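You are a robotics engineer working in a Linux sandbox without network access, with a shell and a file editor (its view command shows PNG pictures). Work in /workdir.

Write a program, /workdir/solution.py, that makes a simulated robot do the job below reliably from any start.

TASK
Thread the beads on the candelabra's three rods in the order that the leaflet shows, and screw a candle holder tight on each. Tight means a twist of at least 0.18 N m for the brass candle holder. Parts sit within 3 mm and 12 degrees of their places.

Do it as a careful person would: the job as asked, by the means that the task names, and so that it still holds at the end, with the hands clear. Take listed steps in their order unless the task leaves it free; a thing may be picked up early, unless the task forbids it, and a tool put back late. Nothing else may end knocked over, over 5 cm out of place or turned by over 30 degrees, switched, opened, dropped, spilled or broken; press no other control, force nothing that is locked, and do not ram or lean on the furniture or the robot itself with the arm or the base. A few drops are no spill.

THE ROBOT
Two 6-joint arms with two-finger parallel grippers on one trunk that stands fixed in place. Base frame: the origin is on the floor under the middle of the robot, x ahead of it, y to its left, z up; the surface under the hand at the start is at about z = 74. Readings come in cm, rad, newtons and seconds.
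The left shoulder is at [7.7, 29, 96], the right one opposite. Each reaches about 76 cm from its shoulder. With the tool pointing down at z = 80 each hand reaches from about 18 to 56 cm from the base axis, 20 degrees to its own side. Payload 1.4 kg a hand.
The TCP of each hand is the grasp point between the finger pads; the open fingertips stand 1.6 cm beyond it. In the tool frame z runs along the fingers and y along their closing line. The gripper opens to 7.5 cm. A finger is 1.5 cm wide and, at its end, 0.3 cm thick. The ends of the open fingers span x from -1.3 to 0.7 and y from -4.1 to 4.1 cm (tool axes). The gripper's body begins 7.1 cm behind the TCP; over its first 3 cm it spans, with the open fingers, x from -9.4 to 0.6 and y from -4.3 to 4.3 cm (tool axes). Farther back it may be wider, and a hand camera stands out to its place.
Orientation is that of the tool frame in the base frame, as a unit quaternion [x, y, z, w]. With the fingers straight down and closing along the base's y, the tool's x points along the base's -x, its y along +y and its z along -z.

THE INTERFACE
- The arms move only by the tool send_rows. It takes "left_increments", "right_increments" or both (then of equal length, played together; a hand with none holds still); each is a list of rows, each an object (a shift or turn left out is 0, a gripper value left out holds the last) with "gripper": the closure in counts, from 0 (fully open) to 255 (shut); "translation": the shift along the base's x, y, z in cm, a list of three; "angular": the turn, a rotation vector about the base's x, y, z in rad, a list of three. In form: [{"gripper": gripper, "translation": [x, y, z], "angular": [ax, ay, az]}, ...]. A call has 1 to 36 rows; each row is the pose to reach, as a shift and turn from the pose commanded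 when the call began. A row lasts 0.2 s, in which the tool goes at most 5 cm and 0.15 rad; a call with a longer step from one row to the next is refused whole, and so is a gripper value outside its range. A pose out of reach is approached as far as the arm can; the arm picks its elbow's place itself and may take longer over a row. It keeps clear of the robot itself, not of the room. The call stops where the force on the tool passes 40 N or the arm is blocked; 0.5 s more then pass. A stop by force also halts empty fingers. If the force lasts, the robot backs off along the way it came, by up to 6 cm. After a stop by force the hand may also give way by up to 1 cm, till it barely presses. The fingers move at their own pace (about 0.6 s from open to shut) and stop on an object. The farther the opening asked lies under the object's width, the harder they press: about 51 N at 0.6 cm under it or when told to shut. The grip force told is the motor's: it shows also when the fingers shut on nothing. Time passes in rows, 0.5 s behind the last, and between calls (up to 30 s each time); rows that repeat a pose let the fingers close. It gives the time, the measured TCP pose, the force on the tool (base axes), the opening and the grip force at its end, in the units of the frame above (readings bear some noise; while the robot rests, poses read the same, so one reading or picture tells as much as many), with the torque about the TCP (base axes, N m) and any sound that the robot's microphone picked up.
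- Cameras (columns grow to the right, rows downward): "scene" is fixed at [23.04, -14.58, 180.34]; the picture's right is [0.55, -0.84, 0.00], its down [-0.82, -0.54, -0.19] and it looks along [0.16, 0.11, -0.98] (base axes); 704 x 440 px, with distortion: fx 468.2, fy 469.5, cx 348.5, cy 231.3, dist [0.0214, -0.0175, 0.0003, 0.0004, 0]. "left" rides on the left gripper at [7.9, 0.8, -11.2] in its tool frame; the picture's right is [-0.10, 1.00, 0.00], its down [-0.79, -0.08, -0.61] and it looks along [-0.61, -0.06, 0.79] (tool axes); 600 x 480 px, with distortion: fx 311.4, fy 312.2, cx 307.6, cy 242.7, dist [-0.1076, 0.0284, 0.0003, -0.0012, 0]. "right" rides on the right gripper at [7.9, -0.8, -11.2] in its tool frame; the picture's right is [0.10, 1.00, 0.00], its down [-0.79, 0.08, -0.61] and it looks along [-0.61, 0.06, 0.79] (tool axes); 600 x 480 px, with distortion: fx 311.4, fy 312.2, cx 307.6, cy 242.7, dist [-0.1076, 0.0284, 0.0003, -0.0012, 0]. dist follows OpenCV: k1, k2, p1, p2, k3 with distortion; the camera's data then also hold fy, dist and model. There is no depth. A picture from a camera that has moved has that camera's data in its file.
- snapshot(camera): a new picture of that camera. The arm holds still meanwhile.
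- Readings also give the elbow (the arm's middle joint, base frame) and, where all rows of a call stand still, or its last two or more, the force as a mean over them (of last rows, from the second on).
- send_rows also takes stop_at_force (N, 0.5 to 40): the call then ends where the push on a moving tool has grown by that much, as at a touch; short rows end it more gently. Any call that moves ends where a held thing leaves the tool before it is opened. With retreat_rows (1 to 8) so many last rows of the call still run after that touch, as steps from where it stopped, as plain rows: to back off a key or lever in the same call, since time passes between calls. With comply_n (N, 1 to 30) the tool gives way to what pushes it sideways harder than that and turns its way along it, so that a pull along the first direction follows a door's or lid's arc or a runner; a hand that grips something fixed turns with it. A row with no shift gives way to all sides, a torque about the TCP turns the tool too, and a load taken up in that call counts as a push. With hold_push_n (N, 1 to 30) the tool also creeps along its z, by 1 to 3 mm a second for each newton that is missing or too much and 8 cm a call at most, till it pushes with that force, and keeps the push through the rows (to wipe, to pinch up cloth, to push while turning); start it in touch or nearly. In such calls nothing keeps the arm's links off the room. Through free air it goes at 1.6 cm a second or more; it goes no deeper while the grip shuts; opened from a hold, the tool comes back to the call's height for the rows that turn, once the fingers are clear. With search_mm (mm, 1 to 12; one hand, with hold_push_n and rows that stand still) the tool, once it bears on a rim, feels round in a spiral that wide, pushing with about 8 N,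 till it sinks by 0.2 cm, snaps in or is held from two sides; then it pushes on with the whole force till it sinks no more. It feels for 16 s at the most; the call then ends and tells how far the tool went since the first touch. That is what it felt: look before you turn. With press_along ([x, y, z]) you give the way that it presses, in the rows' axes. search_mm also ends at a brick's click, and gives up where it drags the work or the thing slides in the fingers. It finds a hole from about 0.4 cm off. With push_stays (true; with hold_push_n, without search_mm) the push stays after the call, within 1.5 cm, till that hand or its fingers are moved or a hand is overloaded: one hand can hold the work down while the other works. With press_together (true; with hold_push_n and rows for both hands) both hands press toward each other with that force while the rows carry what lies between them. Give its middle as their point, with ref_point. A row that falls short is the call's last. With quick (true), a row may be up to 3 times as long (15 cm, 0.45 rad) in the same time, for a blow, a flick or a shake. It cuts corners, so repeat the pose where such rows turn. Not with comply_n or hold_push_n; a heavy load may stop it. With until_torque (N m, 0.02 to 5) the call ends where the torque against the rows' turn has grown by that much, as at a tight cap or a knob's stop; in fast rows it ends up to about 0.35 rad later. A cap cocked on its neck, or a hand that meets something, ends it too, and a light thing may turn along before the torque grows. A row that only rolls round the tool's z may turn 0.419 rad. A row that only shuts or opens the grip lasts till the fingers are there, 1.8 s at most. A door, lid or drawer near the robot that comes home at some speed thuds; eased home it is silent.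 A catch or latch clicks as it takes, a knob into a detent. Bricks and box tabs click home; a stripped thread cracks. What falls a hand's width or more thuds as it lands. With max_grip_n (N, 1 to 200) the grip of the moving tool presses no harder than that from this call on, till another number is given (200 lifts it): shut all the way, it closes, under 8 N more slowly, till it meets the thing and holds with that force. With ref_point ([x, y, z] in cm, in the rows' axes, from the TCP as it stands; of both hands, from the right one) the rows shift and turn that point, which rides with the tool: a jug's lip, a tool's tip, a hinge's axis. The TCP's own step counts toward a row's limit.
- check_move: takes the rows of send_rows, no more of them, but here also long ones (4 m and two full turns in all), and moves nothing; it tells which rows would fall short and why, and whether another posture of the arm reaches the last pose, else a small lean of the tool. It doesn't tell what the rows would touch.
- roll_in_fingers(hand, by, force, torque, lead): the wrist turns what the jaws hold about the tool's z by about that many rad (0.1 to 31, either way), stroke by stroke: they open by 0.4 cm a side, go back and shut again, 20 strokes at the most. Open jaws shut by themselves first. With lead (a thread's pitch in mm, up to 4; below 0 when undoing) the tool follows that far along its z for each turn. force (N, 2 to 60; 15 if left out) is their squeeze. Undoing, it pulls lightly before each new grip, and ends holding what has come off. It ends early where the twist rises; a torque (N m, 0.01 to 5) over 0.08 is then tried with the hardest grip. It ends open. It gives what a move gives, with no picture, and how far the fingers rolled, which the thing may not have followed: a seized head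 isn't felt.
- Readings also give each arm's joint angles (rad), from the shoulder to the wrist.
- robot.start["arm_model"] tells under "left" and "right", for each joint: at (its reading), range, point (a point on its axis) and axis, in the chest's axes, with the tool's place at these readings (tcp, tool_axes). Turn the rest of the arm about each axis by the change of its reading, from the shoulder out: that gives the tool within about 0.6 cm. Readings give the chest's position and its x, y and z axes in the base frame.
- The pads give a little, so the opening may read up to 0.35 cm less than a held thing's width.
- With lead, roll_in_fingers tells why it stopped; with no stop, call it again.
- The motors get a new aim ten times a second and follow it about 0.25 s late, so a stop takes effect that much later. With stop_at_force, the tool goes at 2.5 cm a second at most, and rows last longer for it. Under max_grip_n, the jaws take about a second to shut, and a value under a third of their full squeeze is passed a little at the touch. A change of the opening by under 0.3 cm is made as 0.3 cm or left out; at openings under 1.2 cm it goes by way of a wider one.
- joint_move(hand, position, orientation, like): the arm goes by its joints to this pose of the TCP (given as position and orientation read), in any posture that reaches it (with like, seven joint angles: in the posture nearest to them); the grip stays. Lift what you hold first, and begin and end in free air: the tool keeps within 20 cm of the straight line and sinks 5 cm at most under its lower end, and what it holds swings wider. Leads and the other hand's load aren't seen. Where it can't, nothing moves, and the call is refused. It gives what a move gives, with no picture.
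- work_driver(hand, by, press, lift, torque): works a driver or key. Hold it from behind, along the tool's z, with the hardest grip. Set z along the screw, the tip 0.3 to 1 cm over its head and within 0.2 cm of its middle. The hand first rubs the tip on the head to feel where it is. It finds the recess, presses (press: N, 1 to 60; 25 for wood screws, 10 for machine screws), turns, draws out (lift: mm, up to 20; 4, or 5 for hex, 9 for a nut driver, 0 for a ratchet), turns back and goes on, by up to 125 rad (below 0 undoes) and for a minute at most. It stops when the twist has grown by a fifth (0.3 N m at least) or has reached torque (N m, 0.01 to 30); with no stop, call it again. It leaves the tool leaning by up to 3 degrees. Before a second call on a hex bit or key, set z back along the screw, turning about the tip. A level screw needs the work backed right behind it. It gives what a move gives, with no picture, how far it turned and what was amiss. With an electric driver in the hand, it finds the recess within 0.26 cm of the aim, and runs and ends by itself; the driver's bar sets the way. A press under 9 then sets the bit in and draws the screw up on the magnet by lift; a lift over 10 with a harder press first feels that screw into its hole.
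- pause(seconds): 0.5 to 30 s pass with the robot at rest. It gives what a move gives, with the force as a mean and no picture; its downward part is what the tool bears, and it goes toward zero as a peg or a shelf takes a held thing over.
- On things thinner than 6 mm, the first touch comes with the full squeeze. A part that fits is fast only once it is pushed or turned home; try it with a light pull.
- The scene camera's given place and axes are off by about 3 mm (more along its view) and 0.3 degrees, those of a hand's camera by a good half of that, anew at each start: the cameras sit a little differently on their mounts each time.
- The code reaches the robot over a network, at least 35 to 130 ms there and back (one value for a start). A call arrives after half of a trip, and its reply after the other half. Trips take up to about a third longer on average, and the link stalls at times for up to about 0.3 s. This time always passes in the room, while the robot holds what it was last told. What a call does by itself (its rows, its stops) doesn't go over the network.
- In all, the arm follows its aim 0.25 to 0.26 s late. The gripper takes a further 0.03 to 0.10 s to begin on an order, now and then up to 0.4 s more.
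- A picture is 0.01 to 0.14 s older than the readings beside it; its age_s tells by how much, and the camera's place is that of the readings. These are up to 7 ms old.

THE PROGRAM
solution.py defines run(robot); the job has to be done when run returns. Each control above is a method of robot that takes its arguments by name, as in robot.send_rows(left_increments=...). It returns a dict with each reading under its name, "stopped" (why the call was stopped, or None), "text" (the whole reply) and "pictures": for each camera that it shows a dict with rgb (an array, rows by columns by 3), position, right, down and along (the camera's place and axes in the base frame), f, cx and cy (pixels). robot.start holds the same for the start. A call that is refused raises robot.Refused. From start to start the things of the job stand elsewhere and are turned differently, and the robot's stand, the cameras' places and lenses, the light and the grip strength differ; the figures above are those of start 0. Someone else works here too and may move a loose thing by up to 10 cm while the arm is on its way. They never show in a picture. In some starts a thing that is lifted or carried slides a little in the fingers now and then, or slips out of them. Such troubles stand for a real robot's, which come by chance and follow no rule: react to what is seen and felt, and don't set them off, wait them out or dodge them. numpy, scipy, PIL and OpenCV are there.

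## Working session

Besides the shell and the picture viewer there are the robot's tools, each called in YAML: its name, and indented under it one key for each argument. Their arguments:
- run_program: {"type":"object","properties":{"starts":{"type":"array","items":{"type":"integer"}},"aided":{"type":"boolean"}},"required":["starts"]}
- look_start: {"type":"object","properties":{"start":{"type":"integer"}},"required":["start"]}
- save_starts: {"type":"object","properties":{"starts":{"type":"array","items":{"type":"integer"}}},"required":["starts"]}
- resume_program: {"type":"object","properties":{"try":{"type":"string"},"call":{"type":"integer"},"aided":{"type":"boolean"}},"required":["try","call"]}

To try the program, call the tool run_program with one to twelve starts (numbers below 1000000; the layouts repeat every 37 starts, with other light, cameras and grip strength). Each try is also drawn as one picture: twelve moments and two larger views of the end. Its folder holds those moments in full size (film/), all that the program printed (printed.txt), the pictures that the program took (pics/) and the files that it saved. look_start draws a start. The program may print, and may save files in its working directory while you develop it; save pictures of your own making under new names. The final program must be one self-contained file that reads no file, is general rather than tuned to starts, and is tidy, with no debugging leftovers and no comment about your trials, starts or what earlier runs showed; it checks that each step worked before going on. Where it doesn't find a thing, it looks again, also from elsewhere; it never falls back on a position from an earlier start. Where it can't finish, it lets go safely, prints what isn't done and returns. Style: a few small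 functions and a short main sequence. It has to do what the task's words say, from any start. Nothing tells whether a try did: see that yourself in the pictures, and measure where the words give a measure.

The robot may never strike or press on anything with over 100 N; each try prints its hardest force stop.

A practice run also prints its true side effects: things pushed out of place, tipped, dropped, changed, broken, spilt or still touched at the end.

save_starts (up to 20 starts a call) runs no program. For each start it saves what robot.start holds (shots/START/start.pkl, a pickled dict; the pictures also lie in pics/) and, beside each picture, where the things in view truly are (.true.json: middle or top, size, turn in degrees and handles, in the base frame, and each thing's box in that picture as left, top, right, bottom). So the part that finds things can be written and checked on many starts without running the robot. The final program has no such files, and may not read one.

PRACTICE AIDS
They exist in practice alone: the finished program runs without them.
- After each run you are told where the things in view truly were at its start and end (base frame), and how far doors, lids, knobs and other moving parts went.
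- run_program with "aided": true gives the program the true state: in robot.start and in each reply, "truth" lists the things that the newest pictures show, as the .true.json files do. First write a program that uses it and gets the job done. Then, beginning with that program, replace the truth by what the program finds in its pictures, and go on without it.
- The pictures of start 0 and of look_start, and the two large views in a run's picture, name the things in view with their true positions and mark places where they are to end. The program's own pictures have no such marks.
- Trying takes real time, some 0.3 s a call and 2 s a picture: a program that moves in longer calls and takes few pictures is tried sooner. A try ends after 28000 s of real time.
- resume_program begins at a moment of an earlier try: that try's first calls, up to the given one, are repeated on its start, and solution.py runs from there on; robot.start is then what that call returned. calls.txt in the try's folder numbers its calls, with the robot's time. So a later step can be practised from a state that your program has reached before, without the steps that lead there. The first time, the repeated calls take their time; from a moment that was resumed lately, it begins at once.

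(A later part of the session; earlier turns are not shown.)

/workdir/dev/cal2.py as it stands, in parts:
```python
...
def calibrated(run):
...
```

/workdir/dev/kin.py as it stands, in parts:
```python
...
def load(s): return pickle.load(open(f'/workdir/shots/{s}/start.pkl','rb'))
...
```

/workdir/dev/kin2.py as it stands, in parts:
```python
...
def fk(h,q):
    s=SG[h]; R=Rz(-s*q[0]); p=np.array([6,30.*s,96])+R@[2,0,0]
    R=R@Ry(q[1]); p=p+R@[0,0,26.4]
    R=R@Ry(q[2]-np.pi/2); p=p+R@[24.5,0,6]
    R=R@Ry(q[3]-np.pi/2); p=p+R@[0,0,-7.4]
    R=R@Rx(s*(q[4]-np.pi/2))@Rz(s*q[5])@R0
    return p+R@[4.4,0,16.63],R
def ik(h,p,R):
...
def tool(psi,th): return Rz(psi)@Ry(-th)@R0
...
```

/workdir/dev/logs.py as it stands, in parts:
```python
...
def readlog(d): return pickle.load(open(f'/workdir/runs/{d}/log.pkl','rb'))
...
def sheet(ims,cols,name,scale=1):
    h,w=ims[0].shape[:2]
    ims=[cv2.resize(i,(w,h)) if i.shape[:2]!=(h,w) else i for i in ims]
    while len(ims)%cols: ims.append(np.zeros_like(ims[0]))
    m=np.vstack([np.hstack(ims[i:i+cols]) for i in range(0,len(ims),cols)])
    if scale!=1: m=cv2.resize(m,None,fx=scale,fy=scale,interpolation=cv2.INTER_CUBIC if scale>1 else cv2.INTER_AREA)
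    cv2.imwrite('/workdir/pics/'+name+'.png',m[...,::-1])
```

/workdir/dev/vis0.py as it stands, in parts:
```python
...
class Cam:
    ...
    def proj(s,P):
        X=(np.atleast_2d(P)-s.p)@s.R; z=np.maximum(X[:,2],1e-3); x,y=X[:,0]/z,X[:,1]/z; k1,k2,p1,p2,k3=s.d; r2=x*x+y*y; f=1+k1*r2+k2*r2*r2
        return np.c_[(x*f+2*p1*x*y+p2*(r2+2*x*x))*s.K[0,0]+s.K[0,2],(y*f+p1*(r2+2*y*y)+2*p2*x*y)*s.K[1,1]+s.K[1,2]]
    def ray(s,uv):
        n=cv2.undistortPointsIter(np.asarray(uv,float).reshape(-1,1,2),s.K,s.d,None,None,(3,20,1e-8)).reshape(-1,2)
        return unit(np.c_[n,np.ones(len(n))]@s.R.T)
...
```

resume_program:
  try: "runs/011_start5"
  call: 190
  aided: true

```text
start 5: the program ran to its end; ended at 318 s after 41 calls; force stops 0; side effects: candle cup1 is still touched; picture: runs/013_start5/film.png
truly, at the start (base frame, cm): candelabra base middle [46.1, -0.5, 83.5], turned -93.0 degrees; gold spacer bead middle [53.0, -6.1, 75.6], turned 51.0 degrees; large teal bead middle [52.1, -21.3, 76.6], turned -92.0 degrees; pink faceted bead middle [28.4, -27.6, 76.0], turned 40.0 degrees; large cream pearl middle [45.5, 35.8, 75.1], turned 52.0 degrees; purple barrel bead middle [33.6, -28.0, 76.4], turned -158.0 degrees; gold spacer bead middle [29.1, 22.4, 75.6], turned -21.0 degrees; purple barrel bead middle [35.6, -17.5, 76.4], turned 40.0 degrees; large cream pearl middle [29.9, 27.8, 76.2], turned 5.0 degrees; large teal bead middle [44.0, -20.1, 76.6], turned 47.0 degrees; large cream pearl middle [52.3, 22.7, 76.1], turned -93.0 degrees; pink faceted bead middle [29.9, -18.7, 76.0], turned 37.0 degrees; gold spacer bead middle [56.9, -26.9, 74.5], turned 95.0 degrees; gold spacer bead middle [56.3, -31.9, 74.5], turned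 -39.0 degrees; large teal bead middle [40.6, 16.3, 76.6], turned 21.0 degrees; pink faceted bead middle [54.2, 33.1, 76.0], turned 10.0 degrees
truly, at the end (base frame, cm): candelabra base middle [46.0, -0.9, 83.5], turned -101.0 degrees; gold spacer bead middle [53.0, -6.1, 75.6], turned 51.0 degrees; large teal bead middle [52.1, -21.3, 76.6], turned -92.0 degrees; pink faceted bead middle [28.4, -27.6, 76.0], turned 40.0 degrees; large cream pearl middle [45.5, 35.8, 75.1], turned 52.0 degrees; purple barrel bead middle [33.6, -28.0, 76.4], turned -158.0 degrees; gold spacer bead middle [29.1, 22.4, 75.6], turned -21.0 degrees; large cream pearl middle [29.9, 27.8, 76.2], turned 5.0 degrees; large teal bead middle [44.0, -20.1, 76.6], turned 47.0 degrees; large cream pearl middle [52.3, 22.7, 76.2], turned -93.0 degrees; pink faceted bead middle [29.9, -18.7, 76.0], turned 37.0 degrees; gold spacer bead middle [56.9, -26.9, 74.5], turned 95.0 degrees; gold spacer bead middle [56.3, -31.9, 74.5], turned -39.0 degrees; large teal bead middle [47.5, 6.7, 78.8], turned 5.0 degrees; pink faceted bead middle [54.2, 33.1, 76.0], turned 10.0 degrees; large cream pearl middle [42.1, -29.5, 76.2], turned -96.0 degrees
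urn1 a -0.68 [-0.165 -0.083  3.061] F [0.4, -0.6, 0.1] T [-0.12, 0.27, 0.05] 2.47 None None [([45.9, -0.6], -92.0)]

shut a 0.70 [-0.009 -0.001  3.054] F [-0.8, 1.1, -0.8] T [0.03, -0.01, 0.02] 2.47 None None [([45.9, -0.7], -92.0)]
turn2 a -0.68 [-0.097 -0.253  2.922] F [-8.9, 4.1, 2.1] T [-0.16, 0.04, 0.09] 2.47 None None [([45.9, -0.7], -92.0)]

shut a 0.70 [ 0.012 -0.001  3.134] F [-1.2, 0.3, -0.2] T [0.09, 0.03, 0.0] 2.51 None None [([45.9, -0.7], -92.0)]
turn3 a -0.68 [-0.067 -0.232  3.021] F [-2.2, 1.0, 2.3] T [-0.06, 0.31, 0.04] 2.51 None None [([45.9, -0.7], -92.0)]

shut a 0.70 [-0.057  0.059  3.124] F [-0.5, 0.3, 0.6] T [0.04, 0.03, 0.0] 2.47 None None [([45.8, -0.6], -92.0)]
30 stopped stopped in row 27 (left hand): the torque grew by the amount asked; the commanded pose is now the measured one
turn4 a -0.26 [ 0.244 -0.13   3.062] F [3.7, -1.7, 3.0] T [0.15, -0.01, -0.12] 2.47 stopped in row 27 (left hand): the torque grew by the amount asked; the commanded pose is now the measured one None [([45.9, -0.7], -93.0)]
time_s: 309.2
left_position: [46.64, 7.22, 92.02]
left_orientation: [0.382, 0.884, -0.108, 0.249]
left_ft_force: [3.7, -1.7, 3.0]
left_wrist_torque: [0.15, -0.01, -0.12]
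left_gripper_width: 2.47
left_grasp_force: 58.2
left_joint angles: [0.475, 0.449, 0.0, 1.557, 0.613, 1.393, -0.293]
left_elbow: [1
more a -0.28 [ 0.285 -0.31   2.932] F [-3.6, 2.3, 8.4] T [-0.16, 0.25, 0.21] 2.47 None None [([46.0, -0.7], -93.0)]
more a -0.32 [ 0.366 -0.328  2.959] F [-0.4, 0.4, 9.0] T [-0.01, 0.29, 0.42] 2.47 None None [([46.0, -0.7], -94.0)]
more a -0.36 [ 0.523 -0.347  2.955] F [-2.8, 0.7, 7.0] T [-0.03, 0.22, 0.4] 2.47 None None [([46.1, -0.8], -94.0)]
more a -0.41 [ 0.742 -0.465  2.917] F [-3.5, 1.3, 5.1] T [-0.2, 0.11, 0.43] 2.47 None None [([46.2, -0.8], -95.0)]
more a -0.46 [ 0.93  -0.533  2.909] F [-4.7, 1.0, 4.9] T [-0.2, 0.14, 0.5] 2.47 None None [([46.3, -0.8], -96.0)]
more a -0.50 [ 1.068 -0.469  2.893] F [-8.5, 2.6, 4.8] T [-0.1, 0.03, 0.61] 2.51 None None [([46.3, -0.9], -97.0)]
more a -0.56 [ 1.195 -0.606  2.933] F [-3.7, 0.9, 4.7] T [-0.22, 0.1, 0.55] 2.51 None None [([46.2, -0.9], -99.0)]
more a -0.60 [ 1.243 -0.661  2.885] F [-2.6, 1.4, 4.8] T [-0.19, 0.15, 0.51] 2.51 None None [([46.1, -0.9], -101.0)]
more a -0.65 [ 1.252 -0.686  2.887] F [-1.2, 0.5, 5.1] T [-0.19, 0.21, 0.47] 2.51 None None [([46.0, -0.9], -101.0)]
more a -0.71 [ 1.259 -0.729  2.876] F [-6.7, 2.1, 4.5] T [-0.14, 0.24, 0.55] 2.51 None None [([46.0, -0.9], -101.0)]
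```

```bash
cd /workdir; cat runs/013_start5/printed.txt | cut -c1-250 | head -40
```

```text
turn0 a -0.68 [-0.107 -0.233  2.97 ] F [-0.4, 0.9, 0.8] T [-0.15, 0.37, 0.07] 2.47 None None [([45.9, -0.6], -92.0)]

shut a 0.70 [-0.148  0.008  3.104] F [-1.8, 0.8, -0.5] T [0.11, 0.07, -0.03] 2.47 None None [([45.9, -0.6], -92.0)]
turn1 a -0.68 [-0.165 -0.083  3.061] F [0.4, -0.6, 0.1] T [-0.12, 0.27, 0.05] 2.47 None None [([45.9, -0.6], -92.0)]

shut a 0.70 [-0.009 -0.001  3.054] F [-0.8, 1.1, -0.8] T [0.03, -0.01, 0.02] 2.47 None None [([45.9, -0.7], -92.0)]
turn2 a -0.68 [-0.097 -0.253  2.922] F [-8.9, 4.1, 2.1] T [-0.16, 0.04, 0.09] 2.47 None None [([45.9, -0.7], -92.0)]

shut a 0.70 [ 0.012 -0.001  3.134] F [-1.2, 0.3, -0.2] T [0.09, 0.03, 0.0] 2.51 None None [([45.9, -0.7], -92.0)]
turn3 a -0.68 [-0.067 -0.232  3.021] F [-2.2, 1.0, 2.3] T [-0.06, 0.31, 0.04] 2.51 None None [([45.9, -0.7], -92.0)]

shut a 0.70 [-0.057  0.059  3.124] F [-0.5, 0.3, 0.6] T [0.04, 0.03, 0.0] 2.47 None None [([45.8, -0.6], -92.0)]
30 stopped stopped in row 27 (left hand): the torque grew by the amount asked; the commanded pose is now the measured one
turn4 a -0.26 [ 0.244 -0.13   3.062] F [3.7, -1.7, 3.0] T [0.15, -0.01, -0.12] 2.47 stopped in row 27 (left hand): the torque grew by the amount asked; the commanded pose is now the measured one None [([45.9, -0.7], -93.0)]
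time_s: 309.2
left_position: [46.64, 7.22, 92.02]
left_orientation: [0.382, 0.884, -0.108, 0.249]
left_ft_force: [3.7, -1.7, 3.0]
left_wrist_torque: [0.15, -0.01, -0.12]
left_gripper_width: 2.47
left_grasp_force: 58.2
left_joint angles: [0.475, 0.449, 0.0, 1.557, 0.613, 1.393, -0.293]
left_elbow: [1
more a -0.28 [ 0.285 -0.31   2.932] F [-3.6, 2.3, 8.4] T [-0.16, 0.25, 0.21] 2.47 None None [([46.0, -0.7], -93.0)]
more a -0.32 [ 0.366 -0.328  2.959] F [-0.4, 0.4, 9.0] T [-0.01, 0.29, 0.42] 2.47 None None [([46.0, -0.7], -94.0)]
more a -0.36 [ 0.523 -0.347  2.955] F [-2.8, 0.7, 7.0] T [-0.03, 0.22, 0.4] 2.47 None None [([46.1, -0.8], -94.0)]
more a -0.41 [ 0.742 -0.465  2.917] F [-3.5, 1.3, 5.1] T [-0.2, 0.11, 0.43] 2.47 None None [([46.2, -0.8], -95.0)]
more a -0.46 [ 0.93  -0.533  2.909] F [-4.7, 1.0, 4.9] T [-0.2, 0.14, 0.5] 2.47 None None [([46.3, -0.8], -96.0)]
more a -0.50 [ 1.068 -0.469  2.893] F [-8.5, 2.6, 4.8] T [-0.1, 0.03, 0.61] 2.51 None None [([46.3, -0.9], -97.0)]
more a -0.56 [ 1.195 -0.606  2.933] F [-3.7, 0.9, 4.7] T [-0.22, 0.1, 0.55] 2.51 None None [([46.2, -0.9], -99.0)]
more a -0.60 [ 1.243 -0.661  2.885] F [-2.6, 1.4, 4.8] T [-0.19, 0.15, 0.51] 2.51 None None [([46.1, -0.9], -101.0)]
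more a -0.65 [ 1.252 -0.686  2.887] F [-1.2, 0.5, 5.1] T [-0.19, 0.21, 0.47] 2.51 None None [([46.0, -0.9], -101.0)]
more a -0.71 [ 1.259 -0.729  2.876] F [-6.7, 2.1, 4.5] T [-0.14, 0.24, 0.55] 2.51 None None [([46.0, -0.9], -101.0)]
```

```bash
cd /workdir; cat dev/vis0.py; cat dev/cal2.py | head -80; python3 - <<'EOF'
import sys; sys.path.insert(0,'dev')
from logs import *
def jac(h,q):
    p,R=fk(h,q); J=np.zeros((6,6))
    for i in range(6):
        d=np.zeros(6); d[i]=1e-5; p2,R2=fk(h,q+d); J[:3,i]=(p2-p)/1e-5/100; J[3:,i]=Rot.from_matrix(R2@R.T).as_rotvec()/1e-5
    return J
for runs in (['011_start5','012_start5','013_start5','010_start5'],['005_start0'],['005_start5']):
  for h in SG:
    D=[];T=[]
    for run in runs:
      for e in readlog(run):
        r=e['r']
        if e['name']!='send_rows' or r['stopped'] or h+'_increments' not in e['kw']: continue
        q=ik(h,np.array(r[h+'_position']),Rot.from_quat(r[h+'_orientation']).as_matrix()); qc=ik(h,*e['cmd'][h])
        if q is None or qc is None: continue
        D.append(q-qc); T.append(jac(h,q).T@np.r_[r[h+'_ft_force'],r[h+'_wrist_torque']])
    D=np.array(D);T=np.array(T)
    if len(D)<8: continue
    print(runs,h,len(D))
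    for i in range(6):
        k=np.polyfit(D[:,i],T[:,i],1); print('  J',i+1,'K,b',k,'corr %.2f'%np.corrcoef(D[:,i],T[:,i])[0,1],'sd dq %.4f tau %.3f'%(D[:,i].std(),T[:,i].std()))
EOF
```

```text
import numpy as np, cv2
from scipy.ndimage import map_coordinates, gaussian_filter1d
from scipy.spatial.transform import Rotation as Rot
def unit(v): v=np.asarray(v,float); return v/np.linalg.norm(v,axis=-1,keepdims=True)
def sphere(R,h,n=15):
    a=np.linspace(-1,1,n)*np.arcsin(h/R); return np.c_[R*np.cos(a),R*np.sin(a)]
def barrel(R,r,h,n=9):
    t=np.linspace(-1,1,n); return np.c_[R-(R-r)*t*t,h*t]
PROF={'teal':sphere(1.6,1.5),'pearl':sphere(1.2,1.07),'purple':barrel(1.0,.68,1.3),
 'pink':np.array([[.7,-.9],[1.29,-.3],[1.29,.3],[.7,.9]]),'gold':np.array([[.8,-.55],[.95,-.4],[.95,.4],[.8,.55]])}
def kind(n): return [k for k in PROF if k in n][0]
class Cam:
    def __init__(s,v,img=None):
        s.p=np.array(v['position'],float); A=np.array([v['right'],v['down'],v['along']]).T; s.R=Rot.from_matrix(A).as_matrix()
        s.K=np.array([[v['f'],0,v['cx']],[0,v['fy'],v['cy']],[0,0,1]]); s.d=np.array(v['dist'],float); s.img=img
    def proj(s,P):
        X=(np.atleast_2d(P)-s.p)@s.R; z=np.maximum(X[:,2],1e-3); x,y=X[:,0]/z,X[:,1]/z; k1,k2,p1,p2,k3=s.d; r2=x*x+y*y; f=1+k1*r2+k2*r2*r2
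        return np.c_[(x*f+2*p1*x*y+p2*(r2+2*x*x))*s.K[0,0]+s.K[0,2],(y*f+p1*(r2+2*y*y)+2*p2*x*y)*s.K[1,1]+s.K[1,2]]
    def ray(s,uv):
        n=cv2.undistortPointsIter(np.asarray(uv,float).reshape(-1,1,2),s.K,s.d,None,None,(3,20,1e-8)).reshape(-1,2)
        return unit(np.c_[n,np.ones(len(n))]@s.R.T)
def frame(a):
    u=unit(np.cross(a,[.3,.9,.1] if abs(a[1])<.8 else [1,0,0])); return u,np.cross(a,u)
def outline(cam,prof,c,a,n=48):
    u,v=frame(a); t=np.linspace(0,2*np.pi,72,endpoint=False); ring=np.outer(np.cos(t),u)+np.outer(np.sin(t),v)
    P=(c+prof[:,0,None,None]*ring+prof[:,1,None,None]*a).reshape(-1,3); uv=cam.proj(P)
    h=cv2.convexHull(uv.astype(np.float32),returnPoints=False)[:,0]; h=np.r_[h,h[0]]
    L=np.r_[0,np.cumsum(np.linalg.norm(np.diff(uv[h],axis=0),axis=1))]; s=np.linspace(0,L[-1],n,endpoint=False)
    Q=np.stack([np.interp(s,L,P[h,k]) for k in range(3)],1); q=cam.proj(Q); T=np.roll(q,-1,0)-np.roll(q,1,0)
    N=unit(np.c_[T[:,1],-T[:,0]]); N*=np.sign(((q-q.mean(0))*N).sum())
    return Q,q,N
def sample(img,xy): 
    return cv2.remap(img,xy[...,0].astype(np.float32),xy[...,1].astype(np.float32),cv2.INTER_LINEAR,borderMode=cv2.BORDER_REPLICATE)
def edges(img,q,N,L):
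    s=np.arange(-L-2,L+2.01,.25); S=sample(img,q[:,None]+s[None,:,None]*N[:,None])
    G=np.linalg.norm(gaussian_filter1d(S,3,axis=1,order=1),axis=2)*4
    G=G[:,8:-8]; s=s[8:-8]; i=np.argmax(G*np.exp(-.5*(s/L)**2),1); r=np.arange(len(q))
    for _ in range(3):
        i=np.clip(i,1,len(s)-2); i=i+(G[r,i+1]>G[r,i])-(G[r,i-1]>G[r,i]).astype(int)
    i=np.clip(i,1,len(s)-2); a,b,c=G[r,i-1],G[r,i],G[r,i+1]
    return s[i]+.125*np.clip((a-c)/(a-2*b+c-1e-9),-2,2),b
def fit2d(cam,prof,c,a):
    c=c.copy()
    for L in (5,3,2,2):
        Q,q,N=outline(cam,prof,c,a); d,g=edges(cam.img,q,N,L)
        J=np.stack([((cam.proj(Q+e*.01)-q)*N).sum(1)/.01 for e in np.eye(3)],1); w0=np.clip(g/8,0,1)**2; x=np.zeros(3)
        for it in range(6):
            w=w0/(1+((d-J@x)/(L/5))**2)**2; x=np.linalg.solve(J.T@(J*w[:,None])+np.eye(3)*.3,J.T@(w*d))
        c+=x
    return c,np.mean((abs(d-J@x)<.6)&(g>3))
from logs import *
from vis0 import *
from scipy.optimize import least_squares
def calibrated(run):
  V,T,obs=pickle.load(open(f'/workdir/runs/{run}/obs.pkl','rb')); cams={}; info={}
  P0=np.array([t['centre'] for t in T])
  for h in SG:
    O=[o for o in obs if V[o[0]]['cam']==h]; vs=[i for i,v in enumerate(V) if v['cam']==h]
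    M=[]
    for vi in vs:
        c=Cam(V[vi]); p,R=fk(h,np.delete(V[vi]['last'][h+'_joint angles'],2)); M.append(np.r_[(c.p-p)@R,Rot.from_matrix(R.T@c.R).as_rotvec()])
    M=np.array(M); mp=M.mean(0)[:3]; mR=Rot.from_rotvec(M.mean(0)[3:]).as_matrix(); Q={}
    for vi in vs:
        c=Cam(V[vi]); R=c.R@mR.T; Q[vi]=ik(h,c.p-R@mp,R)
    def pose(vi,x,e=0):
        p,R=fk(h,Q[vi]+x[:6]+e); return p+R@(mp+x[6:9]),R@mR
    def r1(vi,x,e=0):
        oo=[o for o in O if o[0]==vi]
        if not oo: return np.zeros(0)
        cp,cR=pose(vi,x,e); X=(P0[[o[1] for o in oo]]-cp)@cR; Y=np.array([o[2] for o in oo])
        return ((X[:,:2]/X[:,2:]-Y[:,:2]/Y[:,2:])*311).ravel()
    x=least_squares(lambda x:np.r_[np.concatenate([r1(vi,x) for vi in vs]),x[:6]/.2,x[6:]/.5],np.zeros(9),loss='soft_l1').x
    info[h]=(x,mp,mR)
    for vi in vs:
        e=least_squares(lambda e:np.r_[r1(vi,x,e)/.7,e/.004],np.zeros(6),loss='soft_l1').x
        c=Cam(V[vi],rgb(V[vi]).astype(np.float32)); c.p,c.R=pose(vi,x,e); c.nobs=len(r1(vi,x))//2; c.e=e; c.h=h; c.q=Q[vi]; cams[vi]=c
  return cams,info
if __name__=='__main__':
    cams,info=calibrated('005_start5'); print(info)
    pickle.dump(info,open('info5.pkl','wb'))
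    # orthophoto at mat height
    xs=np.arange(15,95,.08); ys=np.arange(55,-55,-.08); acc=[]
    G=np.stack(np.meshgrid(xs[::-1],ys,indexing='ij'),-1)
    num=0;den=0
    for c in cams.values():
        if c.nobs<4: continue
        P=np.c_[G.reshape(-1,2),np.full(G[...,0].size,75.1)]; uv=c.proj(P).reshape(G.shape); X=((P-c.p)@c.R).reshape(*G.shape[:2],3)
        ok=(X[...,2]>1)&(abs(X[...,0]/X[...,2])<1.1)&(uv[...,0]>0)&(uv[...,0]<599)&(uv[...,1]>0)&(uv[...,1]<195)
        w=ok*((c.p[2]-75)/np.linalg.norm(X,axis=2))**8
        num=num+sample(c.img,uv)*w[...,None]; den=den+w
    im=(num/(den[...,None]+1e-12)).astype(np.uint8)
    for x in range(20,95,10): cv2.putText(im,str(x),(0,int((95-x)/.08)),0,.6,(255,0,0),2)
    for y in range(-50,55,10): cv2.putText(im,'|'+str(y),(int((55-y)/.08)-3,990),0,.6,(255,0,0),2)
    sheet([im],1,'a')
['011_start5', '012_start5', '013_start5', '010_start5'] left 189
  J 1 K,b [14.823 -0.084] corr 0.12 sd dq 0.0028 tau 0.353
  J 2 K,b [56.949  0.255] corr 0.53 sd dq 0.0092 tau 0.996
  J 3 K,b [74.572  0.615] corr 0.47 sd dq 0.0093 tau 1.463
  J 4 K,b [-21.405   0.511] corr -0.25 sd dq 0.0114 tau 0.962
  J 5 K,b [ 9.463 -0.069] corr 0.43 sd dq 0.0072 tau 0.159
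  J 6 K,b [12.505 -0.033] corr 0.83 sd dq 0.0155 tau 0.232
['005_start0'] left 98
  J 1 K,b [-5.828  0.014] corr -0.07 sd dq 0.0038 tau 0.302
  J 2 K,b [-46.094   0.126] corr -0.45 sd dq 0.0084 tau 0.863
  J 3 K,b [61.177  0.01 ] corr 0.38 sd dq 0.0108 tau 1.725
  J 4 K,b [-81.28   0.06] corr -0.42 sd dq 0.0074 tau 1.436
  J 5 K,b [ 2.768 -0.002] corr 0.08 sd dq 0.0029 tau 0.102
  J 6 K,b [0.52  0.005] corr 0.02 sd dq 0.0039 tau 0.119
['005_start0'] right 66
  J 1 K,b [14.406 -0.069] corr 0.10 sd dq 0.0036 tau 0.516
  J 2 K,b [-10.063   0.245] corr -0.10 sd dq 0.0081 tau 0.811
  J 3 K,b [53.073  0.401] corr 0.29 sd dq 0.0091 tau 1.690
  J 4 K,b [-49.318   0.295] corr -0.27 sd dq 0.0071 tau 1.313
  J 5 K,b [-10.455   0.035] corr -0.24 sd dq 0.0036 tau 0.153
  J 6 K,b [ 8.684 -0.033] corr 0.22 sd dq 0.0041 tau 0.160
['005_start5'] left 86
  J 1 K,b [24.973 -0.078] corr 0.23 sd dq 0.0031 tau 0.338
  J 2 K,b [-48.547   0.19 ] corr -0.39 sd dq 0.0068 tau 0.841
  J 3 K,b [55.111  0.126] corr 0.30 sd dq 0.0094 tau 1.732
  J 4 K,b [-57.762   0.112] corr -0.27 sd dq 0.0062 tau 1.340
  J 5 K,b [-10.736   0.025] corr -0.32 sd dq 0.0034 tau 0.116
  J 6 K,b [ 6.037 -0.006] corr 0.14 sd dq 0.0033 tau 0.145
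['005_start5'] right 108
  J 1 K,b [27.668 -0.01 ] corr 0.23 sd dq 0.0030 tau 0.363
  J 2 K,b [-55.965   0.132] corr -0.42 sd dq 0.0052 tau 0.689
  J 3 K,b [114.64   -0.041] corr 0.49 sd dq 0.0065 tau 1.508
  J 4 K,b [-42.808   0.01 ] corr -0.17 sd dq 0.0044 tau 1.096
  J 5 K,b [-3.331  0.02 ] corr -0.11 sd dq 0.0042 tau 0.126
  J 6 K,b [ 9.776 -0.017] corr 0.34 sd dq 0.0041 tau 0.117
```

```bash
cd /workdir; python3 - <<'EOF'
import sys; sys.path.insert(0,'dev')
from logs import *
def jac(h,q):
    p,R=fk(h,q); J=np.zeros((6,6))
    for i in range(6):
        d=np.zeros(6); d[i]=1e-5; p2,R2=fk(h,q+d); J[:3,i]=(p2-p)/1e-5/100; J[3:,i]=Rot.from_matrix(R2@R.T).as_rotvec()/1e-5
    return J
h='left'
for run,sl in (('010_start5',slice(-16,None)),('013_start5',slice(-11,None))):
  for e in readlog(run)[sl]:
    r=e['r']
    if e['name']!='send_rows': continue
    q=ik(h,np.array(r[h+'_position']),Rot.from_quat(r[h+'_orientation']).as_matrix()); qc=ik(h,*e['cmd'][h]); J=jac(h,q)
    print('dq',(q-qc)*1000,'tau',J.T@np.r_[r[h+'_ft_force'],r[h+'_wrist_torque']],'lever',J[2], 'dp',np.array(r[h+'_position'])-e['cmd'][h][0])
EOF
```

```text
dq [0.961 4.535 3.554 8.881 3.441 0.626] tau [ 0.252  0.045 -0.291 -0.259 -0.042  0.027] lever [ 0.    -0.441 -0.325 -0.077 -0.001 -0.   ] dp [-0.273  0.163 -0.387]
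dq [ 1.205 -1.484  3.339 10.574  1.94  -1.258] tau [-0.058  0.347  1.033  0.775  0.039  0.012] lever [ 0.    -0.443 -0.326 -0.078 -0.001 -0.   ] dp [-0.297  0.144 -0.127]
dq [-0.185 -4.294  2.344  7.668  1.042 -0.934] tau [-0.078 -0.259 -0.645 -0.411  0.036  0.047] lever [ 0.    -0.444 -0.327 -0.079 -0.001 -0.   ] dp [-0.182  0.135  0.053]
dq [-2.473 -1.979  1.3    7.915 -4.135 -1.32 ] tau [ 0.033  0.087  0.05  -0.051 -0.063  0.061] lever [ 0.    -0.443 -0.326 -0.079 -0.002 -0.   ] dp [-0.159  0.147 -0.017]
dq [-0.968 -4.114 -6.871 18.189 -3.404 -0.003] tau [ 0.07  -1.406 -1.348 -0.6   -0.18   0.096] lever [ 0.    -0.443 -0.326 -0.079 -0.001 -0.   ] dp [-0.189  0.091  0.263]
dq [ -1.401  -5.665 -16.283  29.007  -3.127   1.477] tau [-0.322 -3.017 -2.856 -1.071 -0.011  0.051] lever [ 0.    -0.443 -0.326 -0.079 -0.002 -0.   ] dp [-0.16   0.096  0.553]
dq [ -0.829 -11.005 -18.44   32.245  -2.115   1.269] tau [ 0.104 -3.289 -2.835 -0.813 -0.174  0.019] lever [ 0.    -0.443 -0.327 -0.08  -0.001 -0.   ] dp [-0.15   0.08   0.833]
dq [  35.86   -86.269   98.846 -149.114  197.192  447.723] tau [-0.032 -1.439 -2.062 -1.122  0.08  -0.227] lever [ 0.    -0.446 -0.331 -0.083 -0.014  0.   ] dp [ 0.127 -0.093  1.298]
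dq [  0.655 -39.217 -31.583  30.693   1.429  34.097] tau [-0.319 -3.43  -1.457  0.402 -0.215  0.382] lever [ 0.    -0.447 -0.332 -0.085 -0.015 -0.   ] dp [ 0.257 -0.297  2.524]
dq [ -0.698 -45.653 -18.688  11.284   1.895  48.273] tau [-0.491 -3.753 -2.598 -0.403 -0.041  0.478] lever [ 0.    -0.448 -0.334 -0.087 -0.018 -0.   ] dp [ 0.335 -0.315  2.548]
dq [ -1.637 -47.262 -12.783  -2.838   2.832  51.316] tau [-0.043 -2.846 -1.37   0.213 -0.176  0.516] lever [ 0.    -0.449 -0.334 -0.087 -0.019 -0.   ] dp [ 0.492 -0.333  2.541]
dq [ -1.293 -43.725 -13.717 -14.238   4.172  57.372] tau [-0.156 -2.141 -0.663  0.408 -0.198  0.563] lever [ 0.    -0.452 -0.334 -0.087 -0.021 -0.001] dp [ 0.71  -0.45   2.505]
dq [ -1.793 -40.543 -16.239 -21.263   4.227  60.847] tau [ 0.176 -1.993 -0.308  0.672 -0.328  0.69 ] lever [ 0.    -0.454 -0.334 -0.086 -0.023 -0.001] dp [ 0.898 -0.516  2.497]
dq [ -4.739 -41.431 -12.292 -30.472   2.247  61.459] tau [ 0.276 -1.835  0.808  1.566 -0.257  0.813] lever [ 0.    -0.454 -0.333 -0.085 -0.026 -0.001] dp [ 1.036 -0.452  2.48 ]
dq [ -3.486 -36.548 -20.794 -29.109   0.237  58.1  ] tau [-0.064 -1.997 -0.542  0.451 -0.26   0.686] lever [ 0.    -0.456 -0.331 -0.083 -0.028 -0.001] dp [ 1.164 -0.587  2.522]
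dq [ -3.134 -34.262 -22.18  -31.817  -0.666  61.608] tau [-0.488 -2.017 -0.723  0.337 -0.131  0.618] lever [ 0.    -0.457 -0.329 -0.081 -0.03  -0.001] dp [ 1.212 -0.641  2.474]
dq [ -3.142 -35.9   -19.034 -37.079  -2.037  65.198] tau [-0.398 -2.168 -1.207  0.004 -0.209  0.573] lever [ 0.    -0.457 -0.327 -0.079 -0.032 -0.002] dp [ 1.221 -0.665  2.476]
dq [ -3.685 -34.322 -21.177 -35.352  -8.598  55.068] tau [ 0.141 -1.613  0.574  1.411 -0.381  0.854] lever [ 0.    -0.457 -0.325 -0.076 -0.034 -0.002] dp [ 1.229 -0.708  2.468]
```

```bash
cd /workdir; python3 - <<'EOF'
import sys; sys.path.insert(0,'dev')
from logs import *
import cal2
for run in ('005_start0','005_start5'):
  cams,info=cal2.calibrated(run)
  for h in SG:
    x=info[h][0]; print(run,h,x)
    for P,th in (([30,20,99],0),([45,20,76],20),([60,10,94],45)):
        P=np.array(P,float)*[1,SG[h],1]; q=ik(h,P,tool(np.arctan2(P[1]-30*SG[h],P[0]-6),np.radians(th))); print('    err',fk(h,q+x[:6])[0]-P)
    E=np.array([c.e for c in cams.values() if c.h==h and c.nobs>3]); print('   e sd mrad',E.std(0)*1000,len(E))
for s in range(0,40,3):
    d=pickle.load(open(f'shots/{s}/start.pkl','rb')); print(s,d['left_position'],d['right_position'],d['left_orientation'])
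EOF
ls shots/0/pics; python3 -c "
import sys; sys.path.insert(0,'/workdir/dev')
from logs import *
import glob
sheet([cv2.imread(glob.glob(f'/workdir/shots/{s}/pics/*scene.png')[0])[...,::-1] for s in (1,2,3,4,6,7,9,10,11)],3,'a',.85)"
```

```text
005_start0 left [-0.014  0.078 -0.043  0.063  0.001 -0.062 -0.237  0.46  -1.299]
    err [-0.007  0.719 -0.66 ]
    err [-1.124  1.166 -2.206]
    err [-0.166  1.246 -3.491]
   e sd mrad [1.982 0.967 0.632 1.075 1.381 1.047] 8
005_start0 right [-0.03   0.049 -0.044  0.049 -0.071  0.025 -0.142  0.297 -0.769]
    err [-0.182  0.47   0.006]
    err [-0.386 -0.015 -1.025]
    err [ 0.005 -0.481 -1.651]
   e sd mrad [1.645 1.727 1.801 3.19  2.545 2.262] 16
005_start5 left [ 0.004  0.009  0.003 -0.019  0.019  0.045 -0.044  0.155 -0.283]
    err [ 0.374 -0.15  -0.358]
    err [ 0.131 -0.086 -0.322]
    err [ 0.227 -0.214 -0.339]
   e sd mrad [1.409 1.263 0.673 0.703 1.723 1.435] 18
005_start5 right [-0.    -0.018  0.012 -0.031  0.002  0.035  0.441  0.273  0.147]
    err [0.338 0.274 0.043]
    err [0.546 0.267 0.539]
    err [0.31  0.245 0.948]
   e sd mrad [2.052 4.817 2.299 2.426 1.588 1.683] 19
0 [30.7, 13.54, 97.6] [26.31, -45.75, 100.69] [0.001, 1.0, -0.003, 0.007]
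3 [31.75, 10.06, 97.51] [24.54, -48.08, 97.27] [0.001, 1.0, -0.005, -0.001]
6 [27.42, 44.42, 100.11] [28.99, -16.44, 101.4] [-0.001, 1.0, 0.008, 0.0]
9 [29.9, 39.68, 97.38] [31.6, -23.6, 97.47] [0.001, 1.0, 0.003, -0.003]
12 [28.26, 43.32, 99.37] [23.66, -48.98, 100.26] [0.0, 1.0, 0.008, 0.001]
15 [29.63, 26.0, 102.99] [29.55, -40.76, 97.15] [0.0, 1.0, -0.002, -0.001]
18 [27.48, 44.35, 97.24] [33.64, -20.69, 97.47] [-0.001, 1.0, 0.008, 0.001]
21 [24.5, 48.09, 97.23] [31.16, -12.13, 100.23] [-0.003, 1.0, 0.006, 0.001]
24 [29.27, 26.61, 97.46] [27.25, -0.28, 97.41] [-0.002, 1.0, 0.003, 0.0]
27 [28.69, 17.2, 100.97] [31.06, -12.18, 97.45] [-0.001, 1.0, 0.002, 0.002]
30 [36.11, 23.52, 97.45] [31.23, -11.38, 97.44] [0.0, 1.0, -0.003, -0.002]
33 [29.15, 26.59, 97.45] [27.03, -3.24, 97.42] [-0.001, 1.0, 0.002, -0.002]
36 [30.25, 14.16, 97.5] [25.21, -47.48, 99.93] [0.0, 1.0, -0.001, 0.0]
39 [29.77, 15.1, 97.48] [25.92, -47.01, 102.79] [0.002, 1.0, 0.002, -0.001]
000_left.json
000_left.png
000_left.true.json
000_right.json
000_right.png
000_right.true.json
000_scene.json
000_scene.png
000_scene.true.json
```

View /workdir/pics/a.png

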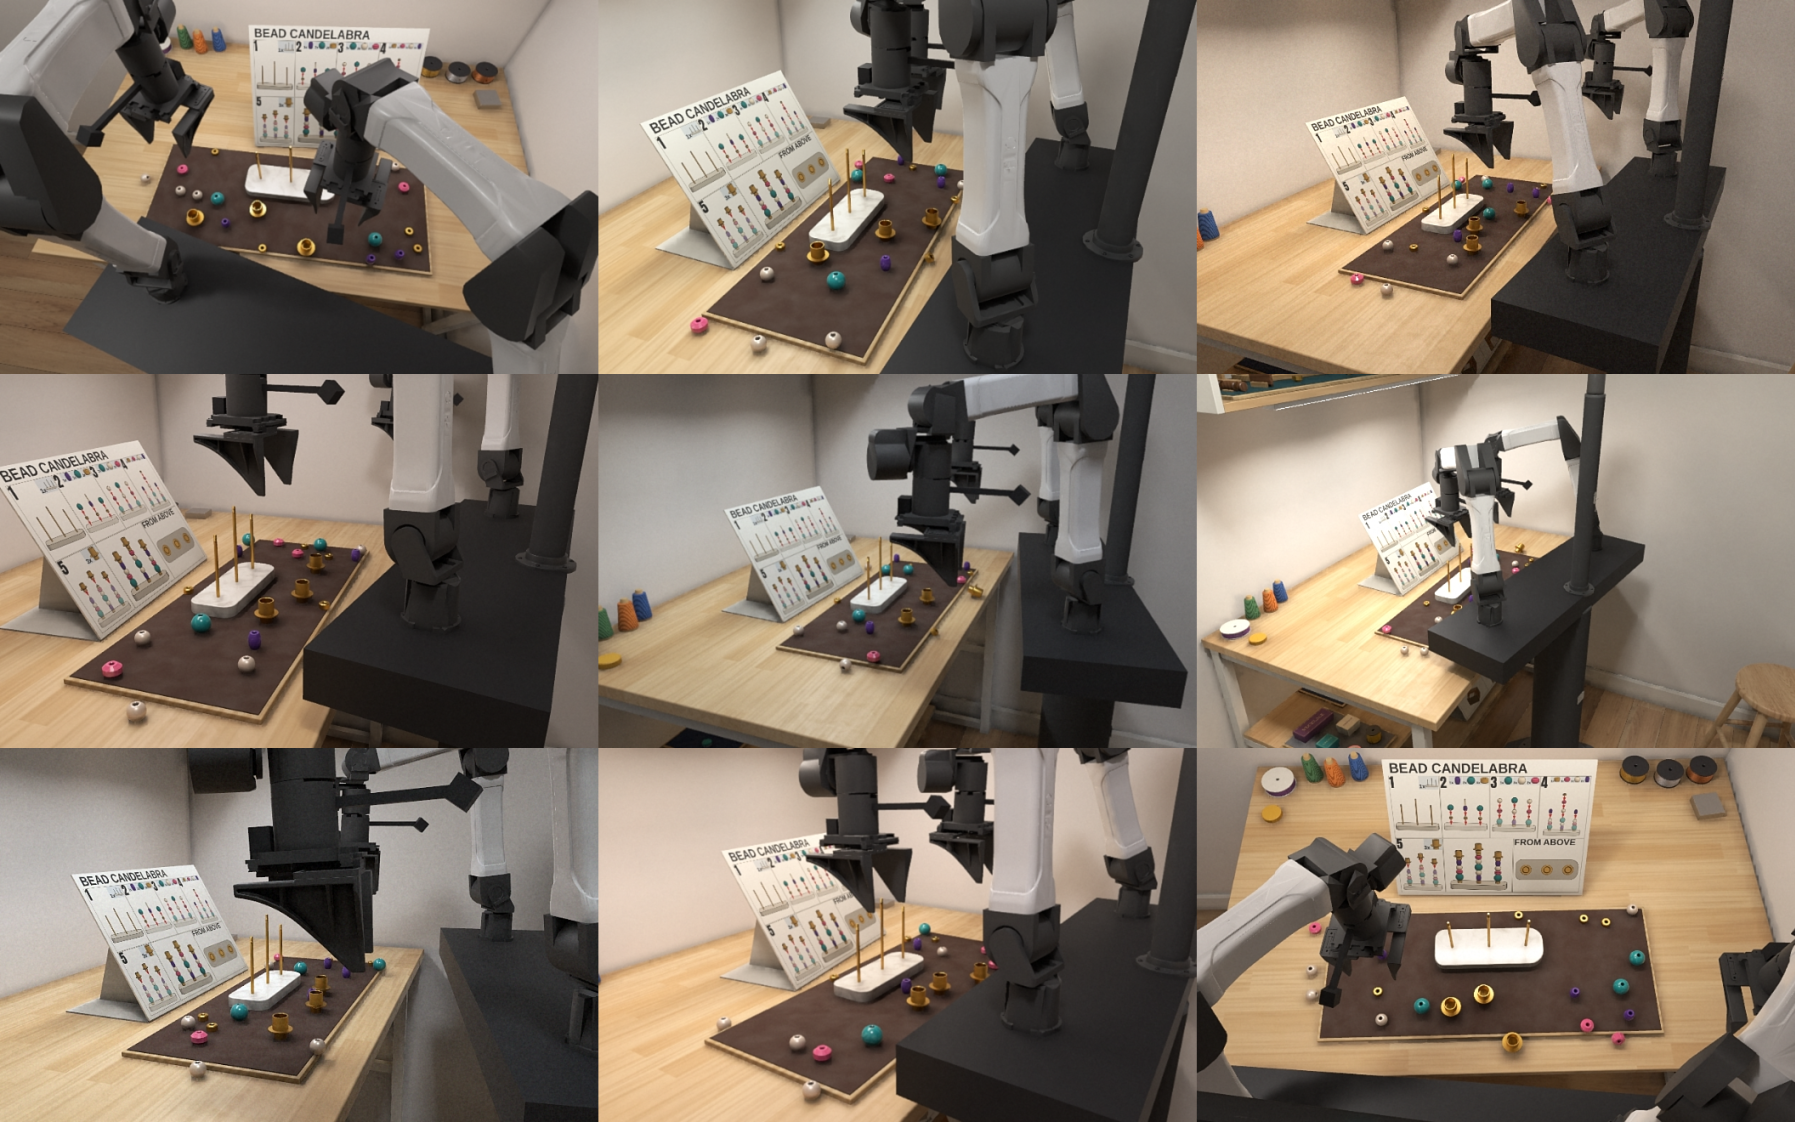

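```bash
cd /workdir; python3 - <<'EOF'
import sys; sys.path.insert(0,'dev')
from logs import *
from vis0 import *
ims=[]
for s in (3,4,6,7):
    d=pickle.load(open(f'shots/{s}/start.pkl','rb')); v=d['pictures']['scene']; c=Cam(v); im=cv2.resize(np.clip(v['rgb']*1.8,0,255).astype(np.uint8),None,fx=1.3,fy=1.3)
    x0,x1,y,z0,z1=-6,14,40,83.3,89.3
    for a,b in [((x1,y,z1),(x1,-y,z1)),((x1,y,z1),(x0,y,z1)),((x1,y,z1),(x1,y,z0)),((x1,y,z0),(x0,y,z0)),((x0,y,z1),(x0,-y,z1)),((x1,-y,z1),(x0,-y,z1)),((-2,0,89),(-2,0,130))]:
        P=c.proj(np.linspace(a,b,20))*1.3; cv2.polylines(im,[P.astype(np.int32)],False,(255,0,0),1)
    ims.append(im)
sheet(ims,2,'a')
d=pickle.load(open(f'shots/0/start.pkl','rb')); v=d['pictures']['left']; c=Cam(v)
p=np.array(d['left_position']); R=Rot.from_quat(d['left_orientation']).as_matrix(); im=cv2.resize(np.clip(v['rgb']*2.,0,255).astype(np.uint8),None,fx=2,fy=2)
for y in np.arange(-7,7.1,1):
    cv2.polylines(im,[(c.proj(p+np.linspace([.7,y,2],[.7,y,-10],30)@R.T)*2).astype(np.int32)],False,(255,0,0) if y%2==0 else (0,0,255),1)
for z in np.arange(-10,2.1,1):
    cv2.polylines(im,[(c.proj(p+np.linspace([.7,-7,z],[.7,7,z],30)@R.T)*2).astype(np.int32)],False,(255,0,0) if z%2==0 else (0,0,255),1)
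sheet([im],1,'b')
EOF
```

```text
(no output)
```

View /workdir/pics/a.png

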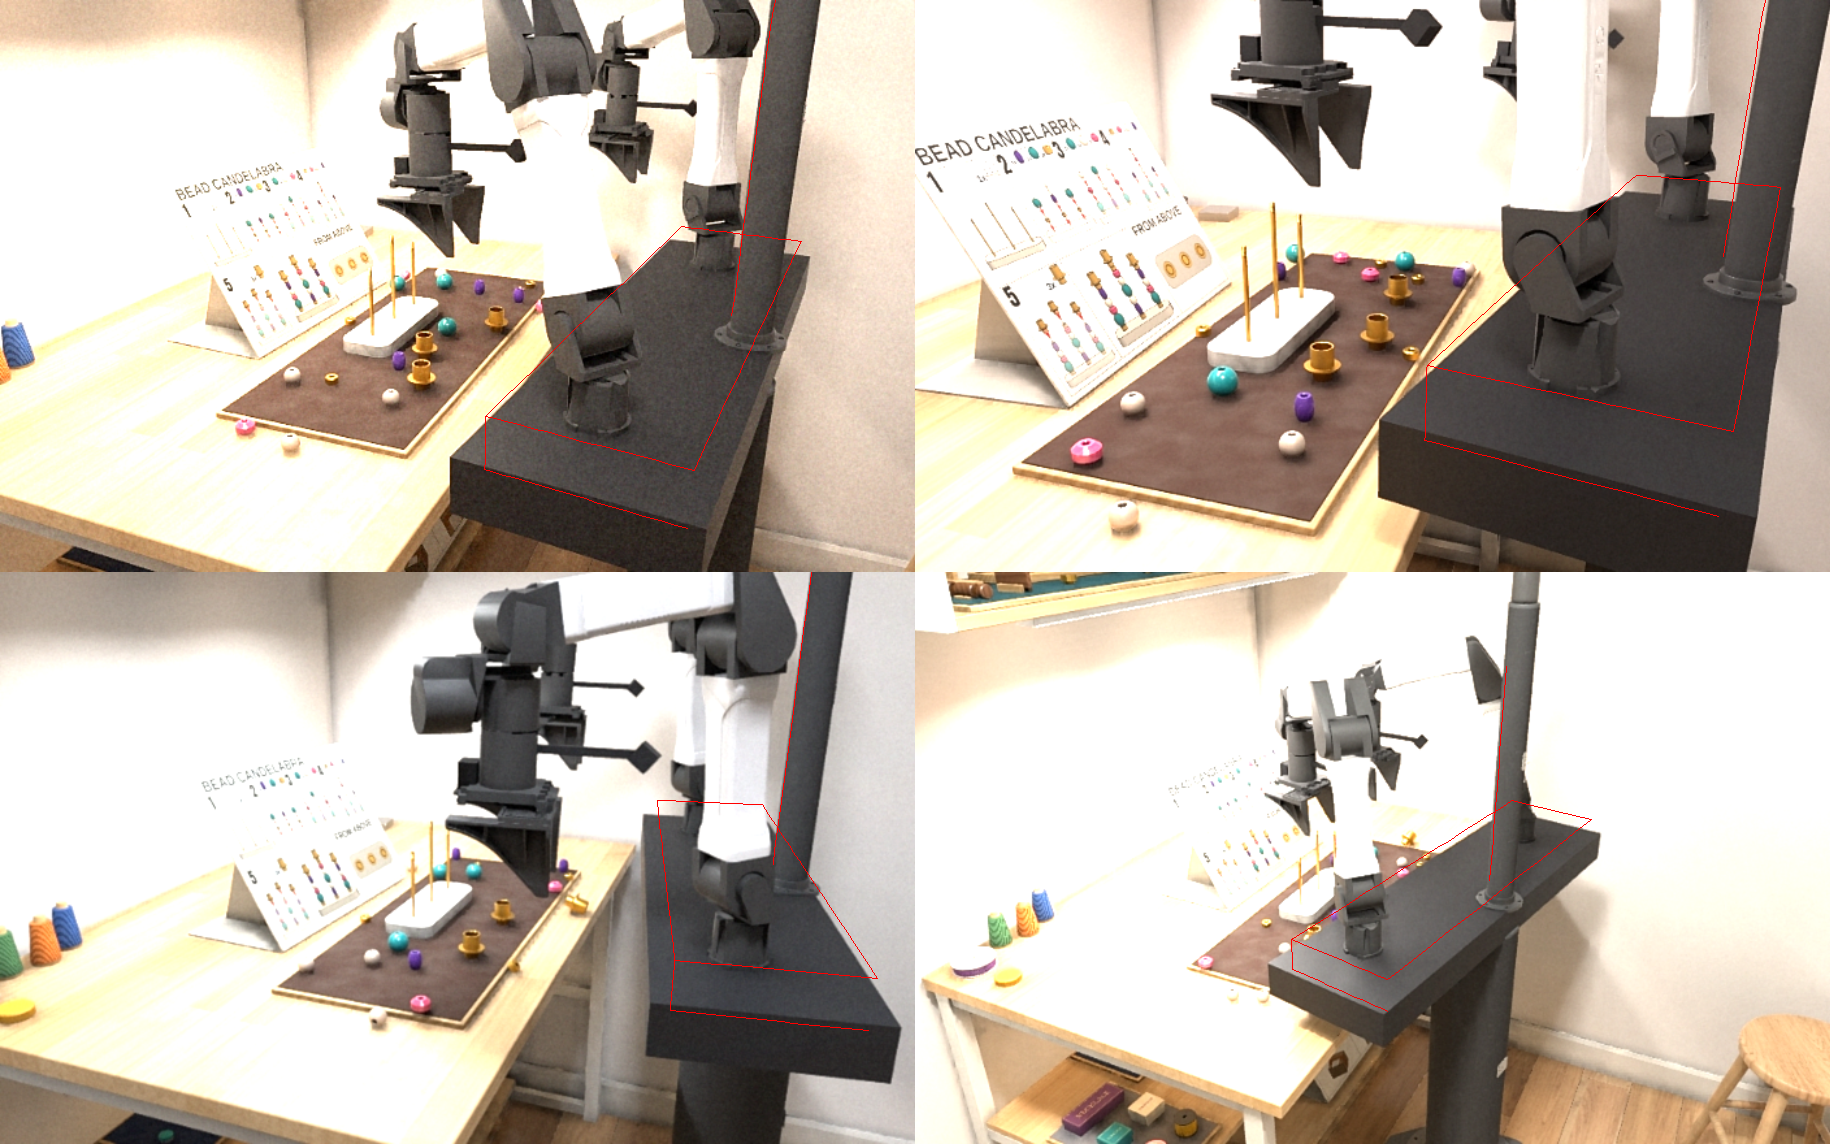

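View /workdir/pics/b.png

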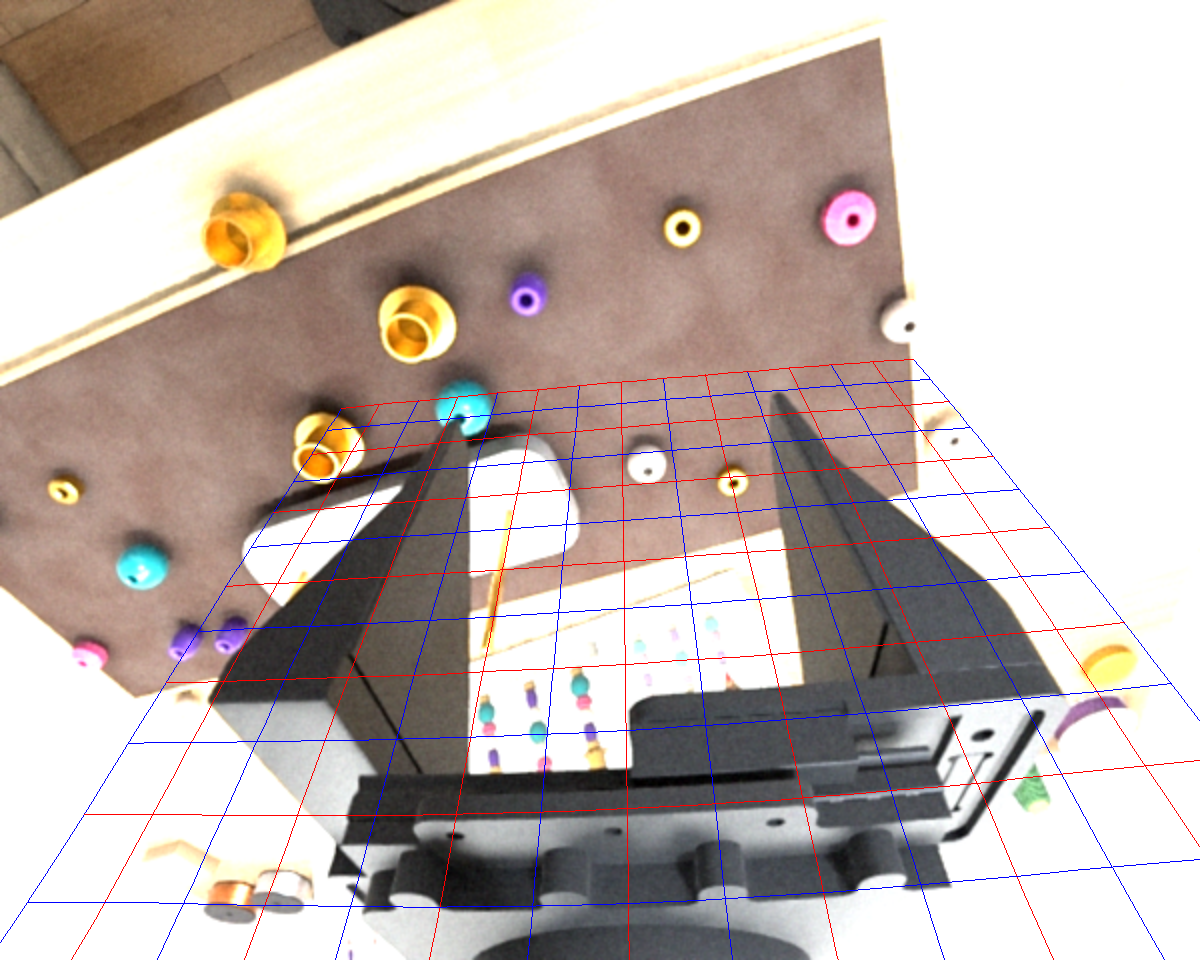

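```bash
cd /workdir; python3 - <<'EOF'
import sys; sys.path.insert(0,'dev')
from logs import *
from vis0 import *
C=[Cam(pickle.load(open(f'shots/{s}/start.pkl','rb'))['pictures']['scene']) for s in (3,4,6,7)]
def tri(uv):
    A=0;b=0
    for c,p in zip(C,uv):
        r=c.ray(np.array(p)/1.3)[0]; M=np.eye(3)-np.outer(r,r); A=A+M; b=b+M@c.p
    return np.linalg.solve(A,b)
print(tri([(451,460),(464,421),(650,434),(354,392)]),tri([(451,511),(464,496),(646,485),(356,420)]),tri([(706,531),(841,518),(900,455),(469,440)]),tri([(749,338),(835,284),(797,316),(585,328)]))
EOF
```

```text
[16.279 43.194 85.435] [16.324 43.1   79.395] [-7.832 43.292 85.852] [-5.059  1.82  86.679]
```

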